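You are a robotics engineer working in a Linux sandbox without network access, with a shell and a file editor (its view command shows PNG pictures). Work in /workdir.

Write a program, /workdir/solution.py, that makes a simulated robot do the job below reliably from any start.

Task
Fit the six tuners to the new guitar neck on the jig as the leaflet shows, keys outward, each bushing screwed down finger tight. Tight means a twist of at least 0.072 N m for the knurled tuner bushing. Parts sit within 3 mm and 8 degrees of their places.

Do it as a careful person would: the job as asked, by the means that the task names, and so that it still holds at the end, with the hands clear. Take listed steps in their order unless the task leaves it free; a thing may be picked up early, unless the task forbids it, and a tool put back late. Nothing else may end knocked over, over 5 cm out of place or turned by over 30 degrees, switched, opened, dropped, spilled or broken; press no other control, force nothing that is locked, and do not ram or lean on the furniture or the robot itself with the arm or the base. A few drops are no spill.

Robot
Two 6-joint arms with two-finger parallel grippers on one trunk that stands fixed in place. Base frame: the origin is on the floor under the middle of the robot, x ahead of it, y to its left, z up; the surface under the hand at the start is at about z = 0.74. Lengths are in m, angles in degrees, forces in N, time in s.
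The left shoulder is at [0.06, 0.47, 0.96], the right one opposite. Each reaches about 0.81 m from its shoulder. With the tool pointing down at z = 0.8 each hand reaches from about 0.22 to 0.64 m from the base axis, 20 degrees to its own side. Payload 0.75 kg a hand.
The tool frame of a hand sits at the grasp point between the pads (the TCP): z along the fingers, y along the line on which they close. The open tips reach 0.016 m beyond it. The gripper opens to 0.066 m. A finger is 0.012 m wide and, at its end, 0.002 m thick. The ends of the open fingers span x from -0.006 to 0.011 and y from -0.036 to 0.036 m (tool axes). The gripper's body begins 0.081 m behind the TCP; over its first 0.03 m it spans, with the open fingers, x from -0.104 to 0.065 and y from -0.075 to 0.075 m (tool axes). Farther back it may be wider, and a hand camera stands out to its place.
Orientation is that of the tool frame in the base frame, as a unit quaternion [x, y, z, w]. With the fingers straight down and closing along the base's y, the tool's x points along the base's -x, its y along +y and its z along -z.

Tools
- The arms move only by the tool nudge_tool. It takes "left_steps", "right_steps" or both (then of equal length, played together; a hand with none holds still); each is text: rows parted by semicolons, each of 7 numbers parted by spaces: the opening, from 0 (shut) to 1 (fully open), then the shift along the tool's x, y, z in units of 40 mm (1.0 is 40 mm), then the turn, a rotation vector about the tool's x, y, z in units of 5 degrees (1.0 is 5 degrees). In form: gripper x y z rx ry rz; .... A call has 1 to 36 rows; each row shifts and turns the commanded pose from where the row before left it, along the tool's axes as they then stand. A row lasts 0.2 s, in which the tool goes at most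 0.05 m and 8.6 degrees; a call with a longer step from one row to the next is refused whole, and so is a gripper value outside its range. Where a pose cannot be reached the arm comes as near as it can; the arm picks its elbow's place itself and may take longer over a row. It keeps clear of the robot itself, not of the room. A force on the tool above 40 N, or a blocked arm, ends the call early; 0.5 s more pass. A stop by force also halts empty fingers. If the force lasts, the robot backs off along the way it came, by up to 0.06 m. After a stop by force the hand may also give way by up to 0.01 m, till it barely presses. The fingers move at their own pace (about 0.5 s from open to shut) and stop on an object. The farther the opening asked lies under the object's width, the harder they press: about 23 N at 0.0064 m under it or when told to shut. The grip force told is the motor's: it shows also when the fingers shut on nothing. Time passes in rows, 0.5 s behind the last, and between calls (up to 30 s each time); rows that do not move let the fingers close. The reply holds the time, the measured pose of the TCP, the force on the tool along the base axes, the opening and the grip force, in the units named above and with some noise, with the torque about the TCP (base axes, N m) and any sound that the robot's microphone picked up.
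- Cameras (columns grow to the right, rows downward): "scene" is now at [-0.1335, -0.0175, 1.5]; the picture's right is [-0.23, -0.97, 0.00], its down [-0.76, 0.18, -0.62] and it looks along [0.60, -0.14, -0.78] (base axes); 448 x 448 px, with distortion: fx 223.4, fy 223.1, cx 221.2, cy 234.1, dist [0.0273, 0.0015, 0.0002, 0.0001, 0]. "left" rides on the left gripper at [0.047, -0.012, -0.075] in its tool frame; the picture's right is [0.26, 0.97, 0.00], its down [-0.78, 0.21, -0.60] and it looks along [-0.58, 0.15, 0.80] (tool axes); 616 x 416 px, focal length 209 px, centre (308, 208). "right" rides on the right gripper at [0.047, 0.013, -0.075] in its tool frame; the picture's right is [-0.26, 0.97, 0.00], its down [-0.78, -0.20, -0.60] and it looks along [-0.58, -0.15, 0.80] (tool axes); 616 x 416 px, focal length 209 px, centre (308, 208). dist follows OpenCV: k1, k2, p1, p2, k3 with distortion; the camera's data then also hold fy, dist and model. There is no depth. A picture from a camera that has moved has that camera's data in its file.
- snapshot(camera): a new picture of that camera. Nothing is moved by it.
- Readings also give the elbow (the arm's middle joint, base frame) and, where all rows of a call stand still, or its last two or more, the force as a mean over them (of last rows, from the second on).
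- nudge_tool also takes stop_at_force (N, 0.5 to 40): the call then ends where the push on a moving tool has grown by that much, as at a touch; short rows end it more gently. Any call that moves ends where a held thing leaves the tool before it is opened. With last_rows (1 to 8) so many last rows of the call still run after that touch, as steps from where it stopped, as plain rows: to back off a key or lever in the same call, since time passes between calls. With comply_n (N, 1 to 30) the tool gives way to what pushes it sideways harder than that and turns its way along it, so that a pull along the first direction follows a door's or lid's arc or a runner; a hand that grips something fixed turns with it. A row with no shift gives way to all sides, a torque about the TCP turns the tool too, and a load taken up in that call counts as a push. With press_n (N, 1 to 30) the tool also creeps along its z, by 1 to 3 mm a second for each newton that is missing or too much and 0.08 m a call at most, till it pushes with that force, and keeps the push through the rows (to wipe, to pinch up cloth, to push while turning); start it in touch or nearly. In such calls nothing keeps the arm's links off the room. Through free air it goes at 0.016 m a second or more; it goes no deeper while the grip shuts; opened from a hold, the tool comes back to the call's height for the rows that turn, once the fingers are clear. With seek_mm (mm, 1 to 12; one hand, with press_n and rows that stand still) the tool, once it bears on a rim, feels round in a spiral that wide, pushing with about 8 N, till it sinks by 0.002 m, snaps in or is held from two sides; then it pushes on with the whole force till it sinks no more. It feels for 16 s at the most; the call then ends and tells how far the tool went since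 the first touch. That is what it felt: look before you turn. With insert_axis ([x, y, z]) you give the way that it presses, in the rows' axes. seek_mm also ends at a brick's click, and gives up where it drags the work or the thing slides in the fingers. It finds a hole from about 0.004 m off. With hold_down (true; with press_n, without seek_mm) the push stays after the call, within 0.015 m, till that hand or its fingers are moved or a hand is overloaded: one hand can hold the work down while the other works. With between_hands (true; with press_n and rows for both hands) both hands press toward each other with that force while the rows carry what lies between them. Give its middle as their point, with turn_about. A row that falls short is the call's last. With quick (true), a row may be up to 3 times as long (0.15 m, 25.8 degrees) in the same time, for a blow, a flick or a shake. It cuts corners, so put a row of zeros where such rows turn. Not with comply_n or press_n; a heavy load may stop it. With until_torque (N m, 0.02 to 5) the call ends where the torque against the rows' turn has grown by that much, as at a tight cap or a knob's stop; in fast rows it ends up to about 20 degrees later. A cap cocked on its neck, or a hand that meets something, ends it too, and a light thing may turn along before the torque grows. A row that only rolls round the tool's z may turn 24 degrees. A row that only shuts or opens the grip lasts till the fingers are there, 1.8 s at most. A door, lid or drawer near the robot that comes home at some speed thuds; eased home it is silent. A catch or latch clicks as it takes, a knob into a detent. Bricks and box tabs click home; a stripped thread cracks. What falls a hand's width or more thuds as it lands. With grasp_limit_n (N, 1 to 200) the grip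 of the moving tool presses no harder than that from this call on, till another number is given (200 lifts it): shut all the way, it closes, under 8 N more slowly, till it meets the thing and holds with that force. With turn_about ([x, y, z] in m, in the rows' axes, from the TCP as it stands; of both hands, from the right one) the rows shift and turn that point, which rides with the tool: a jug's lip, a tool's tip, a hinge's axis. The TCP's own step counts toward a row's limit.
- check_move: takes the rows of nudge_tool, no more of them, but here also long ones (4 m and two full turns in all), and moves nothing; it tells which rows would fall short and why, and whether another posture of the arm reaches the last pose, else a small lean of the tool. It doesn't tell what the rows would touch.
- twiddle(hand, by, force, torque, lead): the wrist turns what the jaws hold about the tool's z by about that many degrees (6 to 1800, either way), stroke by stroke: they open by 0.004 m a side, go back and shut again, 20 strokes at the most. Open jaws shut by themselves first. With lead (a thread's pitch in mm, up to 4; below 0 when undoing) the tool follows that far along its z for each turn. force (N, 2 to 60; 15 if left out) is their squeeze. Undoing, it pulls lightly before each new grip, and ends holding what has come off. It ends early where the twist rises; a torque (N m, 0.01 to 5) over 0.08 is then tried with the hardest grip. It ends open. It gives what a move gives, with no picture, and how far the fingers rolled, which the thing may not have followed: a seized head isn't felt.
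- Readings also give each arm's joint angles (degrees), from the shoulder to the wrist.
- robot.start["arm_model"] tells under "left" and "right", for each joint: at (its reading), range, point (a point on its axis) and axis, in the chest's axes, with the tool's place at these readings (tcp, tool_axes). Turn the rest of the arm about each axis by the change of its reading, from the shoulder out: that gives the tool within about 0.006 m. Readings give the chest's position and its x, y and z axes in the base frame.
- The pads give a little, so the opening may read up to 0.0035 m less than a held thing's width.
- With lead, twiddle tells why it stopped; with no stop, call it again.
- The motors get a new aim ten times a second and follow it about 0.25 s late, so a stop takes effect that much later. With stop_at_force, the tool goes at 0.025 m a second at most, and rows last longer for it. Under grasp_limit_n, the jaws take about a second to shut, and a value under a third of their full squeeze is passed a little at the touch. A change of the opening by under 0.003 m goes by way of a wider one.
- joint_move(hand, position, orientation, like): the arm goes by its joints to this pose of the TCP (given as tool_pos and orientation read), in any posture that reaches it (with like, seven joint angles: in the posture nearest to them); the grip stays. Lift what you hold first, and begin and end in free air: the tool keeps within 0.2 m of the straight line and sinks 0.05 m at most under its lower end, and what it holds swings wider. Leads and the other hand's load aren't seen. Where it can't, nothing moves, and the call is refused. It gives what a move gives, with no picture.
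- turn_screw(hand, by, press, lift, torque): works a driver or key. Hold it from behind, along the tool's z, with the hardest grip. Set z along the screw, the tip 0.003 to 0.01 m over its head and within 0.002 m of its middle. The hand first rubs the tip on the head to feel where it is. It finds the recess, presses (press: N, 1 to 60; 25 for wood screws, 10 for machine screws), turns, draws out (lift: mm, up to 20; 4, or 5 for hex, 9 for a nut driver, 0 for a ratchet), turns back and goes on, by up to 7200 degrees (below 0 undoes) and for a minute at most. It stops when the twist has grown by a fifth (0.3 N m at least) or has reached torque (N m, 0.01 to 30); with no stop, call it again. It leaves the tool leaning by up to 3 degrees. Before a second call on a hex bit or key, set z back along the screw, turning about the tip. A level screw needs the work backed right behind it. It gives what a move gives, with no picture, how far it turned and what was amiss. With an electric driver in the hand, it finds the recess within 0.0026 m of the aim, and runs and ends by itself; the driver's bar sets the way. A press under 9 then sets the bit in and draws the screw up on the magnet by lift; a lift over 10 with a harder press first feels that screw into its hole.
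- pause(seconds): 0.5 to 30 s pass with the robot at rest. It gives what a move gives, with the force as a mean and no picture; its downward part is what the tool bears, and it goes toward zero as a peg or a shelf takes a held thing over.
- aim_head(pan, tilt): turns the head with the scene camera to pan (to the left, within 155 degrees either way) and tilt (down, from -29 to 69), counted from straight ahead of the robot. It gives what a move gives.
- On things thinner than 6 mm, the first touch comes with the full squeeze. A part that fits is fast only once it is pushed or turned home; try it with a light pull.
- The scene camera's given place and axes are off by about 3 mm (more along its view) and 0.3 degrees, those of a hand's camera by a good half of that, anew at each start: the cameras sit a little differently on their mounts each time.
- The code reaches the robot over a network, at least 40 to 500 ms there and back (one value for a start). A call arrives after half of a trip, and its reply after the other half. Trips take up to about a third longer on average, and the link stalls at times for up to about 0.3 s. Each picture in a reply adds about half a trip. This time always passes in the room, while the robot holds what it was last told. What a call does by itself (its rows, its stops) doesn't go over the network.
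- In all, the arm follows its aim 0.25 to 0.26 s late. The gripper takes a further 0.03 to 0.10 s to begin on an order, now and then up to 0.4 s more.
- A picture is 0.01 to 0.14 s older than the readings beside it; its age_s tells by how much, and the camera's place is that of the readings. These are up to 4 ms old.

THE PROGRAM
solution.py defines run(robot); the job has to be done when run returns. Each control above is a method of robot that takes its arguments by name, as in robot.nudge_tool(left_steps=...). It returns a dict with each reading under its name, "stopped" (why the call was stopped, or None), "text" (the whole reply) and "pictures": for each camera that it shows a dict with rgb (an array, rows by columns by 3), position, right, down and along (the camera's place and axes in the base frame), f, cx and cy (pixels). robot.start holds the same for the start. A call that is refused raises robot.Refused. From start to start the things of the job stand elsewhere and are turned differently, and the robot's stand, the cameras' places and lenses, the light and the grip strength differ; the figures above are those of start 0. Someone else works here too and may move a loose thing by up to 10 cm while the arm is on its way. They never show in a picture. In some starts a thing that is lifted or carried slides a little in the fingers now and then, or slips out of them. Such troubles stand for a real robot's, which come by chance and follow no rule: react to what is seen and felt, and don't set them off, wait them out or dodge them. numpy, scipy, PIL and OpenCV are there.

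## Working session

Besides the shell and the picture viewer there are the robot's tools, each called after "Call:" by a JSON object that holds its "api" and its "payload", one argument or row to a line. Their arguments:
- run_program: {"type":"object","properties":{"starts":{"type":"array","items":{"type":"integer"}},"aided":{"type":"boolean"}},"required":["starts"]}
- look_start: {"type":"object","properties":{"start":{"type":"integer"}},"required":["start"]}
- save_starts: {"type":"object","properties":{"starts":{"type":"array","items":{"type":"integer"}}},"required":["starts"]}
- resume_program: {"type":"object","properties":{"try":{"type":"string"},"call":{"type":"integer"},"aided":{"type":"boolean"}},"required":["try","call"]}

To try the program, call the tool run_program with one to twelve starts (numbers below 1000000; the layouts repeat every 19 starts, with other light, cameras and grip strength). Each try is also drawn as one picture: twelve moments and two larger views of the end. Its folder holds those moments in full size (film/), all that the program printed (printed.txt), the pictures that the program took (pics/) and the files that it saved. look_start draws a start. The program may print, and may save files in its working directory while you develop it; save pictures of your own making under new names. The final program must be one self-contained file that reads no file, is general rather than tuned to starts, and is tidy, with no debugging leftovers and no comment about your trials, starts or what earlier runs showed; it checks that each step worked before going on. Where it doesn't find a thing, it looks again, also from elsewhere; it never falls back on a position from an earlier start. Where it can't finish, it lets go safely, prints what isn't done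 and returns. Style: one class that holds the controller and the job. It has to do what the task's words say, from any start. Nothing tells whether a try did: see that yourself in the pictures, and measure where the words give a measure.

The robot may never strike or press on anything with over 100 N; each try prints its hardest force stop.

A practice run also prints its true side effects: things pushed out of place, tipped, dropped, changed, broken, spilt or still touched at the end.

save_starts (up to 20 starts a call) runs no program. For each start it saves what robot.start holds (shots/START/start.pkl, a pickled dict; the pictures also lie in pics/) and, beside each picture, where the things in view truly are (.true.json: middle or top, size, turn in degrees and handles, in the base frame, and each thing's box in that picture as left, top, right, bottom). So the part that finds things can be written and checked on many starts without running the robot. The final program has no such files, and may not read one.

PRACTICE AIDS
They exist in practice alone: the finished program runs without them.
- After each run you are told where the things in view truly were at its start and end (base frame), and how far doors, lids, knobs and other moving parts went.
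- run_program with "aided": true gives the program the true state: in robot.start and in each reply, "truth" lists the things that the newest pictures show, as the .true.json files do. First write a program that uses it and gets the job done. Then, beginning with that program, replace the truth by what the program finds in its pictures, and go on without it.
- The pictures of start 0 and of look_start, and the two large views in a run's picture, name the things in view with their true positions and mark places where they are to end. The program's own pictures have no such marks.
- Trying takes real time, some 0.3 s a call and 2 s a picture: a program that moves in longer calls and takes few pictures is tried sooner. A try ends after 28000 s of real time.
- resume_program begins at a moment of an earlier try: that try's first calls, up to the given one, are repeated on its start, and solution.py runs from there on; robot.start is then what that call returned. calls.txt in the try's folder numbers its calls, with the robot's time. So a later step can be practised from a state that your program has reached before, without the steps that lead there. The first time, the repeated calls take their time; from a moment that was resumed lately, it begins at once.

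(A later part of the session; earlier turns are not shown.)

```bash
cd /workdir; ls; wc -l src/*.py
```

```text
cache
dev
pics
runs
shots
solution.py
src
start0
tools
  258 src/a_base.py
  292 src/b_shapes.py
  214 src/c_vision.py
  243 src/d_sense.py
  153 src/e_move.py
   59 src/f_parts.py
  166 src/g_plan.py
   55 src/h_job.py
 1440 total
```

```bash
cd /workdir; cat src/a_base.py src/b_shapes.py
```

```text
"""Fits six tuners to a guitar neck on its jig and screws their bushings down.

The arms are soft and their readings are some degrees off, so the program measures
everything with the hand cameras: the jig, the parts board and the neck serve as
landmarks from which each arm is calibrated as it works. Poses are 4 x 4 matrices in
the base frame, in metres and radians; the shapes of things are given in millimetres.
"""
from functools import cache
from itertools import islice
from types import SimpleNamespace as Record

import cv2
import numpy as np

MM = 0.001
DEG = np.pi / 180
UP = np.array([0.0, 0.0, 1.0])
TABLE = 0.74
SAFE_HEIGHT = 0.825
HANDS = ("left", "right")


# ---------------------------------------------------------------- poses

def turn(vector):
    """The rotation matrix of a rotation vector, or of each of many."""
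    vector = np.asarray(vector, float)
    if vector.ndim == 1:
        return cv2.Rodrigues(vector)[0]
    cross = np.cross(np.eye(3), vector[..., None, :])
    angle = np.linalg.norm(vector, axis=-1)[..., None, None] / np.pi
    return np.eye(3) + np.sinc(angle) * cross + np.sinc(angle / 2) ** 2 / 2 * cross @ cross


def quaternion(rotation):
    vector = turn_vector(rotation)
    angle = np.linalg.norm(vector)
    return np.r_[vector * np.sinc(angle / (2 * np.pi)) / 2, np.cos(angle / 2)]


def turn_vector(rotation):
    """The rotation vector of a rotation matrix."""
    skew = rotation - rotation.T
    sine = np.array([skew[2, 1], skew[0, 2], skew[1, 0]]) / 2
    cosine = (np.trace(rotation) - 1) / 2
    if cosine < -0.99:
        return cv2.Rodrigues(np.ascontiguousarray(rotation))[0].ravel()
    return sine / np.sinc(np.arctan2(np.linalg.norm(sine), cosine) / np.pi)


def about(axis, angle):
    """Rotations about axis 0, 1 or 2, for one angle or an array of them."""
    angle = np.asarray(angle, float)
    result = np.zeros(angle.shape + (3, 3))
    a, b = (axis + 1) % 3, (axis + 2) % 3
    result[..., axis, axis] = 1
    result[..., a, a] = result[..., b, b] = np.cos(angle)
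    result[..., b, a] = np.sin(angle)
    result[..., a, b] = -np.sin(angle)
    return result


def frame(rotation=np.eye(3), origin=(0, 0, 0)):
    rotation, origin = np.asarray(rotation, float), np.asarray(origin, float)
    pose = np.zeros(np.broadcast_shapes(rotation.shape[:-2], origin.shape[:-1]) + (4, 4))
    pose[..., :3, :3], pose[..., :3, 3], pose[..., 3, 3] = rotation, origin, 1
    return pose


def inverse(pose):
    return np.linalg.inv(pose)


def carry(pose, points):
    """Points given in a frame (or in several), as seen from outside it."""
    points = np.asarray(points, float)
    if points.ndim == 1:
        return pose[..., :3, :3] @ points + pose[..., :3, 3]
    return points @ np.swapaxes(pose[..., :3, :3], -1, -2) + pose[..., None, :3, 3]


def shifted(pose, shift):
    return frame(pose[..., :3, :3], pose[..., :3, 3] + shift)


def stepped(pose, step):
    """A pose shifted by step[:3] and turned about its own origin by step[3:]."""
    return frame(turn(step[3:]) @ pose[:3, :3], pose[:3, 3] + step[:3])


def step_to(pose, goal):
    return np.r_[goal[:3, 3] - pose[:3, 3], turn_vector(goal[:3, :3] @ pose[:3, :3].T)]


def lever(arm):
    """Turns a step about one point into the same step about another, an arm's length away."""
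    matrix = np.eye(6)
    matrix[:3, 3:] = [[0, arm[2], -arm[1]], [-arm[2], 0, arm[0]], [arm[1], -arm[0], 0]]
    return matrix


def swung(pose, vector, pivot):
    """A pose turned by a rotation vector about a point."""
    rotation = turn(vector)
    return frame(rotation @ pose[:3, :3], pivot + rotation @ (pose[:3, 3] - pivot))


def leaning(heading, lean):
    """The tool's axes with its fingers leaning toward a heading, the camera beneath."""
    return about(2, heading) @ about(1, np.pi - np.asarray(lean))


def upward(tool):
    """The steepest way up that keeps a thing midway between the fingers."""
    return unit(UP - tool[:3, 1] * tool[2, 1])


def tilt(pose):
    return np.arccos(np.clip(pose[..., 2, 2], -1, 1))


def wrap(angle):
    return (angle + np.pi) % (2 * np.pi) - np.pi


def unit(vectors):
    return vectors / (np.linalg.norm(vectors, axis=-1, keepdims=True) + 1e-12)


def distance(a, b):
    return np.linalg.norm(np.asarray(a) - b, axis=-1)


def lattice(*axes):
    """All combinations of the given values, one to a row."""
    return np.stack(np.meshgrid(*axes, indexing="ij"), -1).reshape(-1, len(axes))


# ---------------------------------------------------------------- arms

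SHOULDER = {"left": np.array([0.06, 0.47, 0.96]), "right": np.array([0.06, -0.47, 0.96])}
JOINT_SIGNS = {"left": np.array([-1, 1, 1, -1, 1, -1]), "right": np.ones(6)}
JOINT_LOW = np.array([-175, -104, 2, -175, -105, -175]) * DEG
JOINT_HIGH = np.array([175, 70, 178, 175, 126, 175]) * DEG
UPPER_ARM = np.array([0.05955, 0, 0.3])
FOREARM = 0.3
HAND_LENGTH = 0.1997
PARKING = np.array([0.25, 0, 0.03])
FULL_OPENING = 0.066
ROW_SHIFT, ROW_TURN, MOST_ROWS = 0.04, 5 * DEG, 36
FINGERTIP = np.array([3.5, 0, 16.25]) * MM


def forward(hand, joints):
    """The tool's pose, and a point on each joint's axis with the axis itself."""
    base = about(2, joints[0])
    elbow = SHOULDER[hand] + base @ about(1, joints[1]) @ UPPER_ARM
    forearm = base @ about(1, joints[1] + joints[2])
    wrist = elbow + FOREARM * forearm[:, 2]
    rolled = forearm @ about(2, joints[3])
    tool = rolled @ about(1, joints[4]) @ about(2, joints[5])
    points = np.array([SHOULDER[hand], SHOULDER[hand], elbow, wrist, wrist, wrist])
    axes = np.array([UP, base[:, 1], base[:, 1], forearm[:, 2], rolled[:, 1], tool[:, 2]])
    return frame(tool, wrist + HAND_LENGTH * tool[:, 2]), points, axes


def jacobian(hand, joints):
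    tool, points, axes = forward(hand, joints)
    return np.hstack([np.cross(axes, tool[:3, 3] - points), axes]).T


def backward(hand, tool):
    """The joint angles for one tool pose or many; not a number where out of reach."""
    wrist = tool[..., :3, 3] - HAND_LENGTH * tool[..., :3, 2] - SHOULDER[hand]
    heading = np.arctan2(wrist[..., 1], wrist[..., 0])
    upper, crank = np.linalg.norm(UPPER_ARM), np.arctan2(UPPER_ARM[0], UPPER_ARM[2])
    cosine = ((wrist ** 2).sum(-1) - upper ** 2 - FOREARM ** 2) / (2 * upper * FOREARM)
    bend = np.arccos(np.where(abs(cosine) < 1, cosine, np.nan))
    shoulder = (np.arctan2(np.hypot(wrist[..., 0], wrist[..., 1]), wrist[..., 2]) - crank
                - np.arctan2(FOREARM * np.sin(bend), upper + FOREARM * np.cos(bend)))
    forearm = about(2, heading) @ about(1, shoulder + bend + crank)
    rest = np.swapaxes(forearm, -1, -2) @ tool[..., :3, :3]
    return np.stack([heading, shoulder, bend + crank,
                     np.arctan2(rest[..., 1, 2], rest[..., 0, 2]), tilt(rest),
                     np.arctan2(rest[..., 2, 1], -rest[..., 2, 0])], -1)


def leeway(joints):
    """How far a posture is from the limits, a straight elbow and a straight wrist."""
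    low = np.array([-100, -60, 37, -100, 13, -165]) * DEG
    high = np.array([100, 69.5, 140, 100, 118, 165]) * DEG
    return np.nan_to_num(np.minimum(joints - low, high - joints).min(-1), nan=-1)


def in_rows(hand, start, goal, pace=1.0):
    """Postures from one to another, each within a share of a row's limits from the last."""
    if not np.isfinite(goal - start).all():
        return [goal]
    rates = np.array([jacobian(hand, joints) @ (goal - start) for joints in (start, (start + goal) / 2, goal)])
    shift, swing = np.linalg.norm(rates.reshape(3, 2, 3), axis=2).max(0)
    return list(np.linspace(start, goal, int(max(shift / 0.046, swing / (8 * DEG)) / pace) + 2)[1:])


def weight_torques(hand, joints):
    """Roughly what the arm's own weight asks of each joint, in N m."""
    tool, points, axes = forward(hand, joints)
    centres = [(points[1] + points[2]) / 2, (points[2] + points[3]) / 2, carry(tool, [0, 0, -0.12])]
    torques = np.zeros(6)
    for centre, weight, count in zip(centres, (12, 12, 9), (2, 3, 5)):
        torques[:count] += (np.cross(centre - points, -weight * UP) * axes).sum(1)[:count]
    return torques


def slack(hand, joints):
    """How far the joints sag from their command, and by how much more or less friction holds them."""
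    torques = weight_torques(hand, joints)
    return (np.array([0, 0.34 + 0.077 * torques[1], 0.45, 0, 0.53 * torques[4], 0]) * DEG,
            np.array([0.15, 0.5 + 0.031 * torques[1], 0.4, 0.15, 0.18, 0.15]) * DEG)


def read_joints(reply, hand):
    """The joint angles of a reply, sharpened by its finer reading of the tool's position."""
    joints = np.radians(reply[hand + "_joint angles"])[[0, 1, 3, 4, 5, 6]] * JOINT_SIGNS[hand]
    rates = jacobian(hand, joints)[:3]
    miss = reply[hand + "_tool_pos"] - forward(hand, joints)[0][:3, 3]
    return joints + rates.T @ np.linalg.solve(rates @ rates.T + 0.02 * np.eye(3), miss)


# The errors of an arm: five terms for each joint's reading, then small steps of the base,
# the links and the flange, a part that holds only near one posture, and the camera's mount.
ARM_SPREAD = np.r_[np.array([1.2, 1.2, 1.2, 3.5, 2.5, 4]) * DEG, [0.006] * 6, [0.005] * 12,
                   [0, 0.0005, 0.001, 0.005, 0.005, 0], [6 * MM] * 3, [0.4 * DEG] * 2,
                   [1 * MM] * 3, [0.3 * DEG] * 2, [0.5 * MM] * 3, [0.15 * DEG] * 3,
                   [1.7 * MM] * 3, [0.17 * DEG] * 3] + 1e-6
JOINT_TERMS, FRAME_TERMS, LOCAL_TERMS, MOUNT_TERMS = slice(30), slice(30, 46), slice(40, 46), slice(46, 52)


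def error_model(hand, joints, errors):
    """The true joint angles, a further small step of the tool, and the tool's step per error."""
    swing = joints - [0, 0.7, 1.2, 0, 0.9, 0]
    basis = np.array([np.ones(6), swing, np.sin(swing), np.cos(swing) - 1,
                      weight_torques(hand, joints) - [0, 10, 4, 0, 0, 0]])
    true = joints + (basis * errors[JOINT_TERMS].reshape(5, 6)).sum(0)
    tool, points, axes = forward(hand, true)
    rates = np.zeros((len(errors), 6))
    rates[JOINT_TERMS] = (basis[:, :, None] * jacobian(hand, true).T).reshape(30, 6)
    rates[30:33, :3] = np.eye(3)
    rates[33:35] = np.hstack([np.cross(np.eye(3)[:2], tool[:3, 3] - points[0]), np.eye(3)[:2]])
    rates[35:38, :3] = unit(points[2] - points[1]), axes[3], axes[5]
    rates[38:40, 3:] = tool[:3, :2].T
    rates[LOCAL_TERMS] = np.eye(6)
    return true, errors[FRAME_TERMS] @ rates[FRAME_TERMS], rates.T



def nearness(joints, others):
    """How much of an arm's local errors carries over from one posture to another."""
    return np.exp(-np.sum((joints - others) ** 2) / (30 * DEG) ** 2)

# ---------------------------------------------------------------- shapes

TABLETOP, WOOD, FELT, BLUE, BLACK, ROSEWOOD, PEARL, HOLE, CORK, STEEL, CREAM, BRASS, FINGER = range(13)

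# Colours against the grey table: log of red to green, of blue to green, and of brightness.
COLOURS = {TABLETOP: (0, 0, 0), WOOD: (0.2, -0.38, 0.3), FELT: (-0.51, -0.26, -0.32),
           BLUE: (-0.3, 0.45, -0.4), BLACK: (0.13, -0.15, -1.35), ROSEWOOD: (0.22, -0.12, -0.46),
           PEARL: (0.03, -0.08, 0.7), HOLE: (0.2, -0.15, -1.6), CORK: (0.28, -0.45, 0.1)}

# The blend of red, green and blue that falls at the outer edge of a material; where it is
# zero, any change of colour counts.
CONTRAST = np.zeros((13, 3))
CONTRAST[[WOOD, FELT, BLUE]] = (1.4, 0, -1.4), (-1, 0.3, 0), (-1, -0.3, 0.5)
CONTRAST[[BLACK, HOLE, FINGER]] = -0.4
CONTRAST[PEARL] = 0.4


def ring(radius, corners=16):
    angles = np.arange(corners) * 2 * np.pi / corners
    return radius * np.c_[np.cos(angles), np.sin(angles)]


def oblong(x0, x1, y0, y1):
    (x0, x1), (y0, y1) = sorted((x0, x1)), sorted((y0, y1))
    return np.array([(x0, y0), (x1, y0), (x1, y1), (x0, y1)], float)


def rounded(length, width, radius):
    centres = oblong(-1, 1, -1, 1)[[2, 3, 0, 1]] * [length / 2 - radius, width / 2 - radius]
    arc = ring(radius, 12)
    return np.vstack([centre + arc[np.arange(3 * k, 3 * k + 4) % 12] for k, centre in enumerate(centres)])


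def block(outline, low, high, stuff, spacing=2, top=None, pose=np.eye(4), edges="top side foot"):
    """A convex block over an outline (in mm), with points along the edges that can be tracked."""
    count = len(outline)
    lower = np.c_[outline, np.full(count, low)] * MM
    upper = np.c_[outline if top is None else top, np.full(count, high)] * MM
    sides = unit(np.cross(np.roll(lower, -1, 0) - lower, upper - lower))
    samples = [np.zeros((0, 12))]
    for k in range(count):
        after = (k + 1) % count
        for kind, start, end, other in (("top", upper[k], upper[after], UP),
                                        ("foot", lower[k], lower[after], -UP),
                                        ("side", lower[k], upper[k], sides[k - 1])):
            if kind in edges:
                number = max(1, round(distance(start, end) / (spacing * MM)))
                points = start + ((np.arange(number) + 0.5) / number)[:, None] * (end - start)
                samples.append(np.c_[points, np.tile(np.r_[unit(end - start), sides[k], other], (number, 1))])
    samples = np.vstack(samples).reshape(-1, 4, 3) @ pose[:3, :3].T
    samples[:, 0] += pose[:3, 3]
    normals = np.vstack([sides, UP, -UP]) @ pose[:3, :3].T
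    offsets = np.r_[(sides * lower).sum(1), high * MM, -low * MM] + normals @ pose[:3, 3]
    return Record(samples=samples, normals=normals, offsets=offsets, stuff=stuff,
                  corners=carry(pose, np.vstack([lower, upper])), flat=high - low < 0.2)


def patch(outline, height, stuff, spacing=2):
    """A mark that lies flat on a surface."""
    return block(outline, height - 0.05, height + 0.05, stuff, spacing, edges="top")


def shape(*blocks):
    samples = np.vstack([b.samples for b in blocks])
    solid = [b for b in blocks if not b.flat]
    return Record(blocks=solid, patches=[b for b in blocks if b.flat],
                  points=samples[:, 0], tangents=samples[:, 1], faces=samples[:, 2:],
                  stuff=np.concatenate([np.full(len(b.samples), b.stuff) for b in blocks]),
                  flat=np.concatenate([np.full(len(b.samples), b.flat) for b in blocks]),
                  normals=np.vstack([b.normals for b in solid]),
                  offsets=np.concatenate([b.offsets for b in solid]),
                  firsts=np.cumsum([0] + [len(b.offsets) for b in solid[:-1]]),
                  corners=np.vstack([b.corners for b in solid]), outlines={})


def cast(body, eye, points):
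    """Where the rays from an eye through points first meet a shape (1 is at the point), and on what."""
    rates = (points - eye) @ body.normals.T
    ways = (body.offsets - body.normals @ eye) / np.where(rates == 0, 1e-12, rates)
    enter = np.maximum.reduceat(np.where(rates < 0, ways, -np.inf), body.firsts, axis=1)
    leave = np.minimum.reduceat(np.where(rates < 0, np.inf, ways), body.firsts, axis=1)
    enter = np.where((enter < leave) & (enter > 0), enter, np.inf)
    first = enter.min(1)
    stuff = np.array([b.stuff for b in body.blocks])[enter.argmin(1)]
    return first, np.where(np.isfinite(first), stuff, TABLETOP)


def outline(body, eye):
    """The edge points of a shape that show from an eye (all in the shape's frame)."""
    sight = eye - body.points
    facing = (body.faces * sight[:, None]).sum(2) > 0
    rim = facing[:, 0] != facing[:, 1]
    sharp = (body.faces[:, 0] * body.faces[:, 1]).sum(1) < 0.6
    index = np.flatnonzero(np.where(body.flat, facing[:, 1], rim | (facing.all(1) & sharp)))
    first = cast(body, eye, body.points[index])[0]
    index = index[(1 - first) * np.linalg.norm(sight[index], axis=1) < 0.3 * MM]
    points, stuff, flat = body.points[index], body.stuff[index], body.flat[index]
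    outward = unit(np.cross(body.tangents[index], sight[index]))
    away = np.where(flat[:, None], body.faces[index, 0], body.faces[index].sum(1))
    outward *= np.sign((outward * away).sum(1))[:, None]
    behind = cast(body, eye, points + 0.4 * MM * outward)[1]
    return Record(points=points, tangents=body.tangents[index], outward=outward, stuff=stuff,
                  border=flat | (behind != stuff))


def some(edges, chosen):
    return Record(**{name: values[chosen] for name, values in vars(edges).items()})


# The jig's frame lies on the table under its middle, with y toward the pockets.
JIG_TOP, POCKET_WALL = 21, 3.4
POCKETS = [(side * 24, 257 - 42 * row) for side in (1, -1) for row in range(3)]


def jig_shape():
    blocks = [block(oblong(-49.3, 49.3, -314.3, 314.3), 0, JIG_TOP, WOOD, 6, edges="top")]
    for x, y in POCKETS:
        out = np.sign(x)
        walls = [oblong(-13.5, 13.5, end * 11.5, end * 14.5) for end in (-1, 1)]
        walls += [oblong(out * 10.5, out * 13.5, end * 5.6, end * 11.5) for end in (-1, 1)]
        walls += [oblong(-out * 10.5, -out * 13.5, -11.5, 11.5)]
        blocks += [block(wall + (x, y), JIG_TOP, JIG_TOP + POCKET_WALL, BLUE, 3, edges="top foot") for wall in walls]
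    blocks += [block(oblong(side * 28.5, side * 40.5, -306, -266), JIG_TOP, 37, CORK, edges="") for side in (-1, 1)]
    return shape(*blocks, block(oblong(-28.5, 28.5, -306, -266), JIG_TOP, 27, CORK, edges=""))


BOARD_TOP = 12
PEGS = lattice((-105, -64), (-52, 0, 52))


def board_shape():
    return shape(block(oblong(-135, 135, -90, 90), 0, BOARD_TOP, WOOD, edges=""),
                 patch(oblong(-129.7, 129.7, -84.7, 84.7), BOARD_TOP, FELT, 4),
                 *[block(ring(3, 8) + peg, BOARD_TOP, BOARD_TOP + 6, WOOD, edges="") for peg in PEGS])


# The neck's frame lies between the two holes nearest its tip, level with its back.
NECK_REST, HEAD_TOP, FRETBOARD_TOP = 27, 18.8, 25


def neck_shape():
    half = np.array([(21.4, -126.8), (36.9, -103.8), (41, 33.4), (30, 41.7)])
    frets = -132 - 630 * (1 - 2 ** (-np.arange(22) / 12))
    blocks = [block(np.vstack([half, (0, 47.6), half[::-1] * (-1, 1)]), 4, HEAD_TOP, BLACK, 4, edges="top"),
              block([(27.7, -588), (21.4, -132), (-21.4, -132), (-27.7, -588)], 0, FRETBOARD_TOP, ROSEWOOD, 6, edges="top"),
              block(oblong(-21.4, 21.4, -132, -126.8), 4, 26.5, PEARL, 4, edges="top"),
              patch(np.array([(5.6, 27), (0, 37), (-5.6, 27), (0, 17)]), HEAD_TOP, PEARL)]
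    blocks += [patch(ring(5.1, 10) + (x, y - POCKETS[0][1]), HEAD_TOP, HOLE, 4) for x, y in POCKETS]
    blocks += [patch(oblong(-18, 18, y - 0.9, y + 0.9), FRETBOARD_TOP, PEARL, 12) for y in frets[1:]]
    blocks += [patch(ring(3.3, 8) + (0, frets[k - 1:k + 1].mean()), FRETBOARD_TOP, PEARL, 4) for k in (3, 5, 7, 9, 15, 17, 19)]
    return shape(*blocks)


# A tuner stands on the middle of its housing, with x toward the key and z up the post.
HOUSING_TOP, POST_TOP = 11, 40.6


def tuner_shape():
    along_key = frame([[0, 0, 1], [1, 0, 0], [0, 1, 0]], [0, 0, 6 * MM])
    return shape(block(rounded(19.6, 21.7, 3.5), 0.6, HOUSING_TOP, STEEL, 2.5),
                 block(ring(4.1, 12), HOUSING_TOP, 17, STEEL, 3, edges="side"),
                 block(ring(2.5, 12), 17, POST_TOP, STEEL, 2.5, edges="top side"),
                 block(ring(1.3, 8), 10, 23, STEEL, 3, pose=along_key, edges="side"),
                 block(rounded(13.8, 18.7, 5.4) + (30, 0), 4.8, 7.6, CREAM, 2.5, edges="top foot"))


# A bushing stands on the end of its sleeve, with z toward its knurled head.
SLEEVE_TOP, BUSHING_TOP = 8, 15


def bushing_shape():
    return shape(block(ring(3.7), 0, SLEEVE_TOP, BRASS, edges="foot side"),
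                 block(ring(7.5, 24), SLEEVE_TOP, SLEEVE_TOP + 1, BRASS, edges="foot"),
                 block(ring(7.1, 24), SLEEVE_TOP + 1, BUSHING_TOP, BRASS, edges="top side"),
                 patch(ring(2.65, 12), BUSHING_TOP, HOLE),
                 block(ring(2.8, 12), -0.05, 0.05, HOLE, edges="top", pose=frame(about(0, np.pi))))


def finger_shape(opening):
    """Both fingers in the tool's frame, at an opening in metres."""
    blocks = []
    for side in (-1, 1):
        def section(x0, x1, inner, outer):
            return oblong(x0, x1, side * (opening / MM / 2 + inner), side * (opening / MM / 2 + outer))
        middle, shoulder = section(-18.3, 17.7, 4.8, 22.1), section(-25, 26, 4.8, 27)
        blocks += [block(middle, -30, 16.25, FINGER, 1.5, section(-1.4, 8.5, 0.07, 1.5), edges="top side"),
                   block(shoulder, -46, -30, FINGER, top=middle, edges=""),
                   block(shoulder, -66, -46, FINGER, edges=""),
                   block(section(-20, 20, 4.8, 28), -81, -66, FINGER, edges="")]
    return shape(*blocks)


def gripper_shape(hand):
    """A hand behind its fingers, in the tool's frame."""
    side = -12.5 if hand == "left" else 12.5
    return shape(block(oblong(-25, 26, -75, 75), -105, -81, FINGER, 8),
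                 block(oblong(33, 66, side - 16, side + 16), -97, -61, FINGER, 6),
                 block(oblong(-104, 35, -36, 36), -145, -99, FINGER, 8),
                 block(oblong(-40, 40, -40, 40), -230, -145, FINGER, 12))


def skin(body, spacing):
    """Points all over the blocks of a shape."""
    points = []
    for item in body.blocks:
        corners = item.corners.reshape(2, 2, 2, 3)
        corners = np.stack([corners[:, 0], corners[:, 1, ::-1]], 1)
        counts = [2 + int(np.linalg.norm(np.diff(corners, axis=k), axis=-1).max() / spacing) for k in range(3)]
        shares = lattice(*[np.linspace(0, 1, count) for count in counts])
        shares = shares[((shares == 0) | (shares == 1)).any(1)]
        points.append(np.einsum("ni,nj,nk,ijkp->np", *np.stack([1 - shares.T, shares.T], -1), corners))
    return np.vstack(points)


GRIPPERS = {hand: gripper_shape(hand) for hand in HANDS}


def arm_blocks(hand, tool, joints):
    """Blocks that enclose an arm, and the pose in which they are given."""
    points = carry(inverse(tool), forward(hand, joints)[1][1:4])
    cube = lattice(*[(-0.04, 0.04)] * 3)
    return GRIPPERS[hand].blocks + finger_shape(FULL_OPENING).blocks + [Record(corners=np.vstack([a + cube, b + cube])) for a, b in zip(points, points[1:])], tool


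SHAPES = dict(jig=jig_shape(), board=board_shape(), neck=neck_shape(), tuner=tuner_shape(), bushing=bushing_shape())
SHAPES["stand"] = shape(*[block(oblong(-44, 44, *ends), -NECK_REST, top, WOOD, edges="")
                          for ends, top in (((-565, -20), -14), ((-565, -480), 5), ((-120, -20), 5))])
SHAPES["leaflet"] = shape(*[block(oblong(126 + 10 * k, 400, -200, 400), 0, 30 + 35 * k, PEARL, edges="") for k in range(7)])
LANDMARKS = ("jig", "board", "neck")


# Where the fingers pinch each kind of part, and how thick it is there.
PINCH_POINT = dict(tuner=np.array([0, 0, 28 * MM]), bushing=np.array([0, 0, 11.8 * MM]))
PINCH_WIDTH = dict(tuner=4.8 * MM, bushing=14.2 * MM, neck=44.5 * MM)
GRIP_MARGIN = 14 * MM

# Points on the pads that can take a part, as far aside of and behind the fingertip, with their costs.
PAD_POINTS = dict(tuner=[(0, 7.5, 0), (2.4, 2.8, 0.6), (-2.4, 2.8, 0.6)],
                  bushing=[(0, 3.6, 0), (2.4, 2.8, 0.3), (-2.4, 2.8, 0.3), (3.8, 1.5, 1.2), (-3.8, 1.5, 1.2)])
NECK_BALANCE = np.array([0, -290, 15]) * MM

# How high each kind of part sits over the jig's plate, and how far the bushing's thread takes it down.
SEAT_HEIGHT = dict(tuner=0, bushing=18)
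THREAD_LENGTH, THREAD_TURN = 3 * MM, 1110 * DEG

MAP_CORNER, MAP_SIZE = np.array([0, -0.85]), (1000, 1700)


def cells(points):
    """The cells of the terrain's map that lie under points."""
    return np.clip(((points[..., :2] - MAP_CORNER) / MM).astype(np.int32), 0, np.int32(MAP_SIZE) - 1)


@cache
def hand_points(hand, opening):
    """Points on a hand that must stay clear of things, and by how much."""
    fingers = skin(finger_shape(opening), 5 * MM)
    fingers = fingers[(fingers[:, 2] > -25 * MM) | (abs(fingers[:, 0]) > 17 * MM)]
    points = np.vstack([fingers[(fingers[:, 2] > -25 * MM) | (np.arange(len(fingers)) % 3 == 0)], GRIPPERS[hand].points])
    return points, np.clip((FINGERTIP[2] - points[:, 2]) / 15, 0, 4 * MM)


def pinch(kind, heading, lean, aside, depth):
    """Tool poses in a part's frame that lay a point of the pads on its pinch point."""
    pad_point = FINGERTIP + np.stack([aside, 0 * aside, -depth], -1) * MM
    return frame(leaning(heading, lean), PINCH_POINT[kind]) @ frame(origin=-pad_point)


def grasp_set(kind):
    """Tool poses in a part's frame, as grasps by their turns about the part's axis, and their costs."""
    leans = np.array([10, 20, 28, 35, 41, 46, 51, 56, 66, 78, 90, 102, 114, 124, 129, 134, 140, 160])
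    lean, index, heading = lattice(np.r_[0, leans, -leans] * DEG, np.arange(len(PAD_POINTS[kind])), np.arange(24) * 15 * DEG).T
    aside, depth, costs = np.array(PAD_POINTS[kind])[index.astype(int)].T
    poses = pinch(kind, heading, lean, aside, depth)
    if kind == "bushing":
        return Record(poses=poses.reshape(-1, 24, 4, 4), costs=costs[::24])
    tips = hand_points("left", PINCH_WIDTH[kind] + GRIP_MARGIN)[0], hand_points("left", PINCH_WIDTH[kind])[0]
    tips = np.vstack([points[points[:, 2] > -25 * MM] for points in tips])
    tuner = shape(*[SHAPES[kind].blocks[k] for k in (0, 1, 4)])
    free = [np.maximum.reduceat(carry(pose, tips) @ tuner.normals.T - tuner.offsets, tuner.firsts, axis=1).min() > 0.7 * MM
            for pose in poses]
    return Record(poses=poses[free, None], costs=costs[free])


def grounded(kind, poses):
    """Poses of a part, moved so that its lowest point and its middle lie over the origin."""
    corners = carry(poses, SHAPES[kind].corners)
    return shifted(poses, -np.concatenate([corners.mean(-2)[..., :2], corners.min(-2)[..., 2:]], -1))


GRASPS = {kind: grasp_set(kind) for kind in PINCH_POINT}
```

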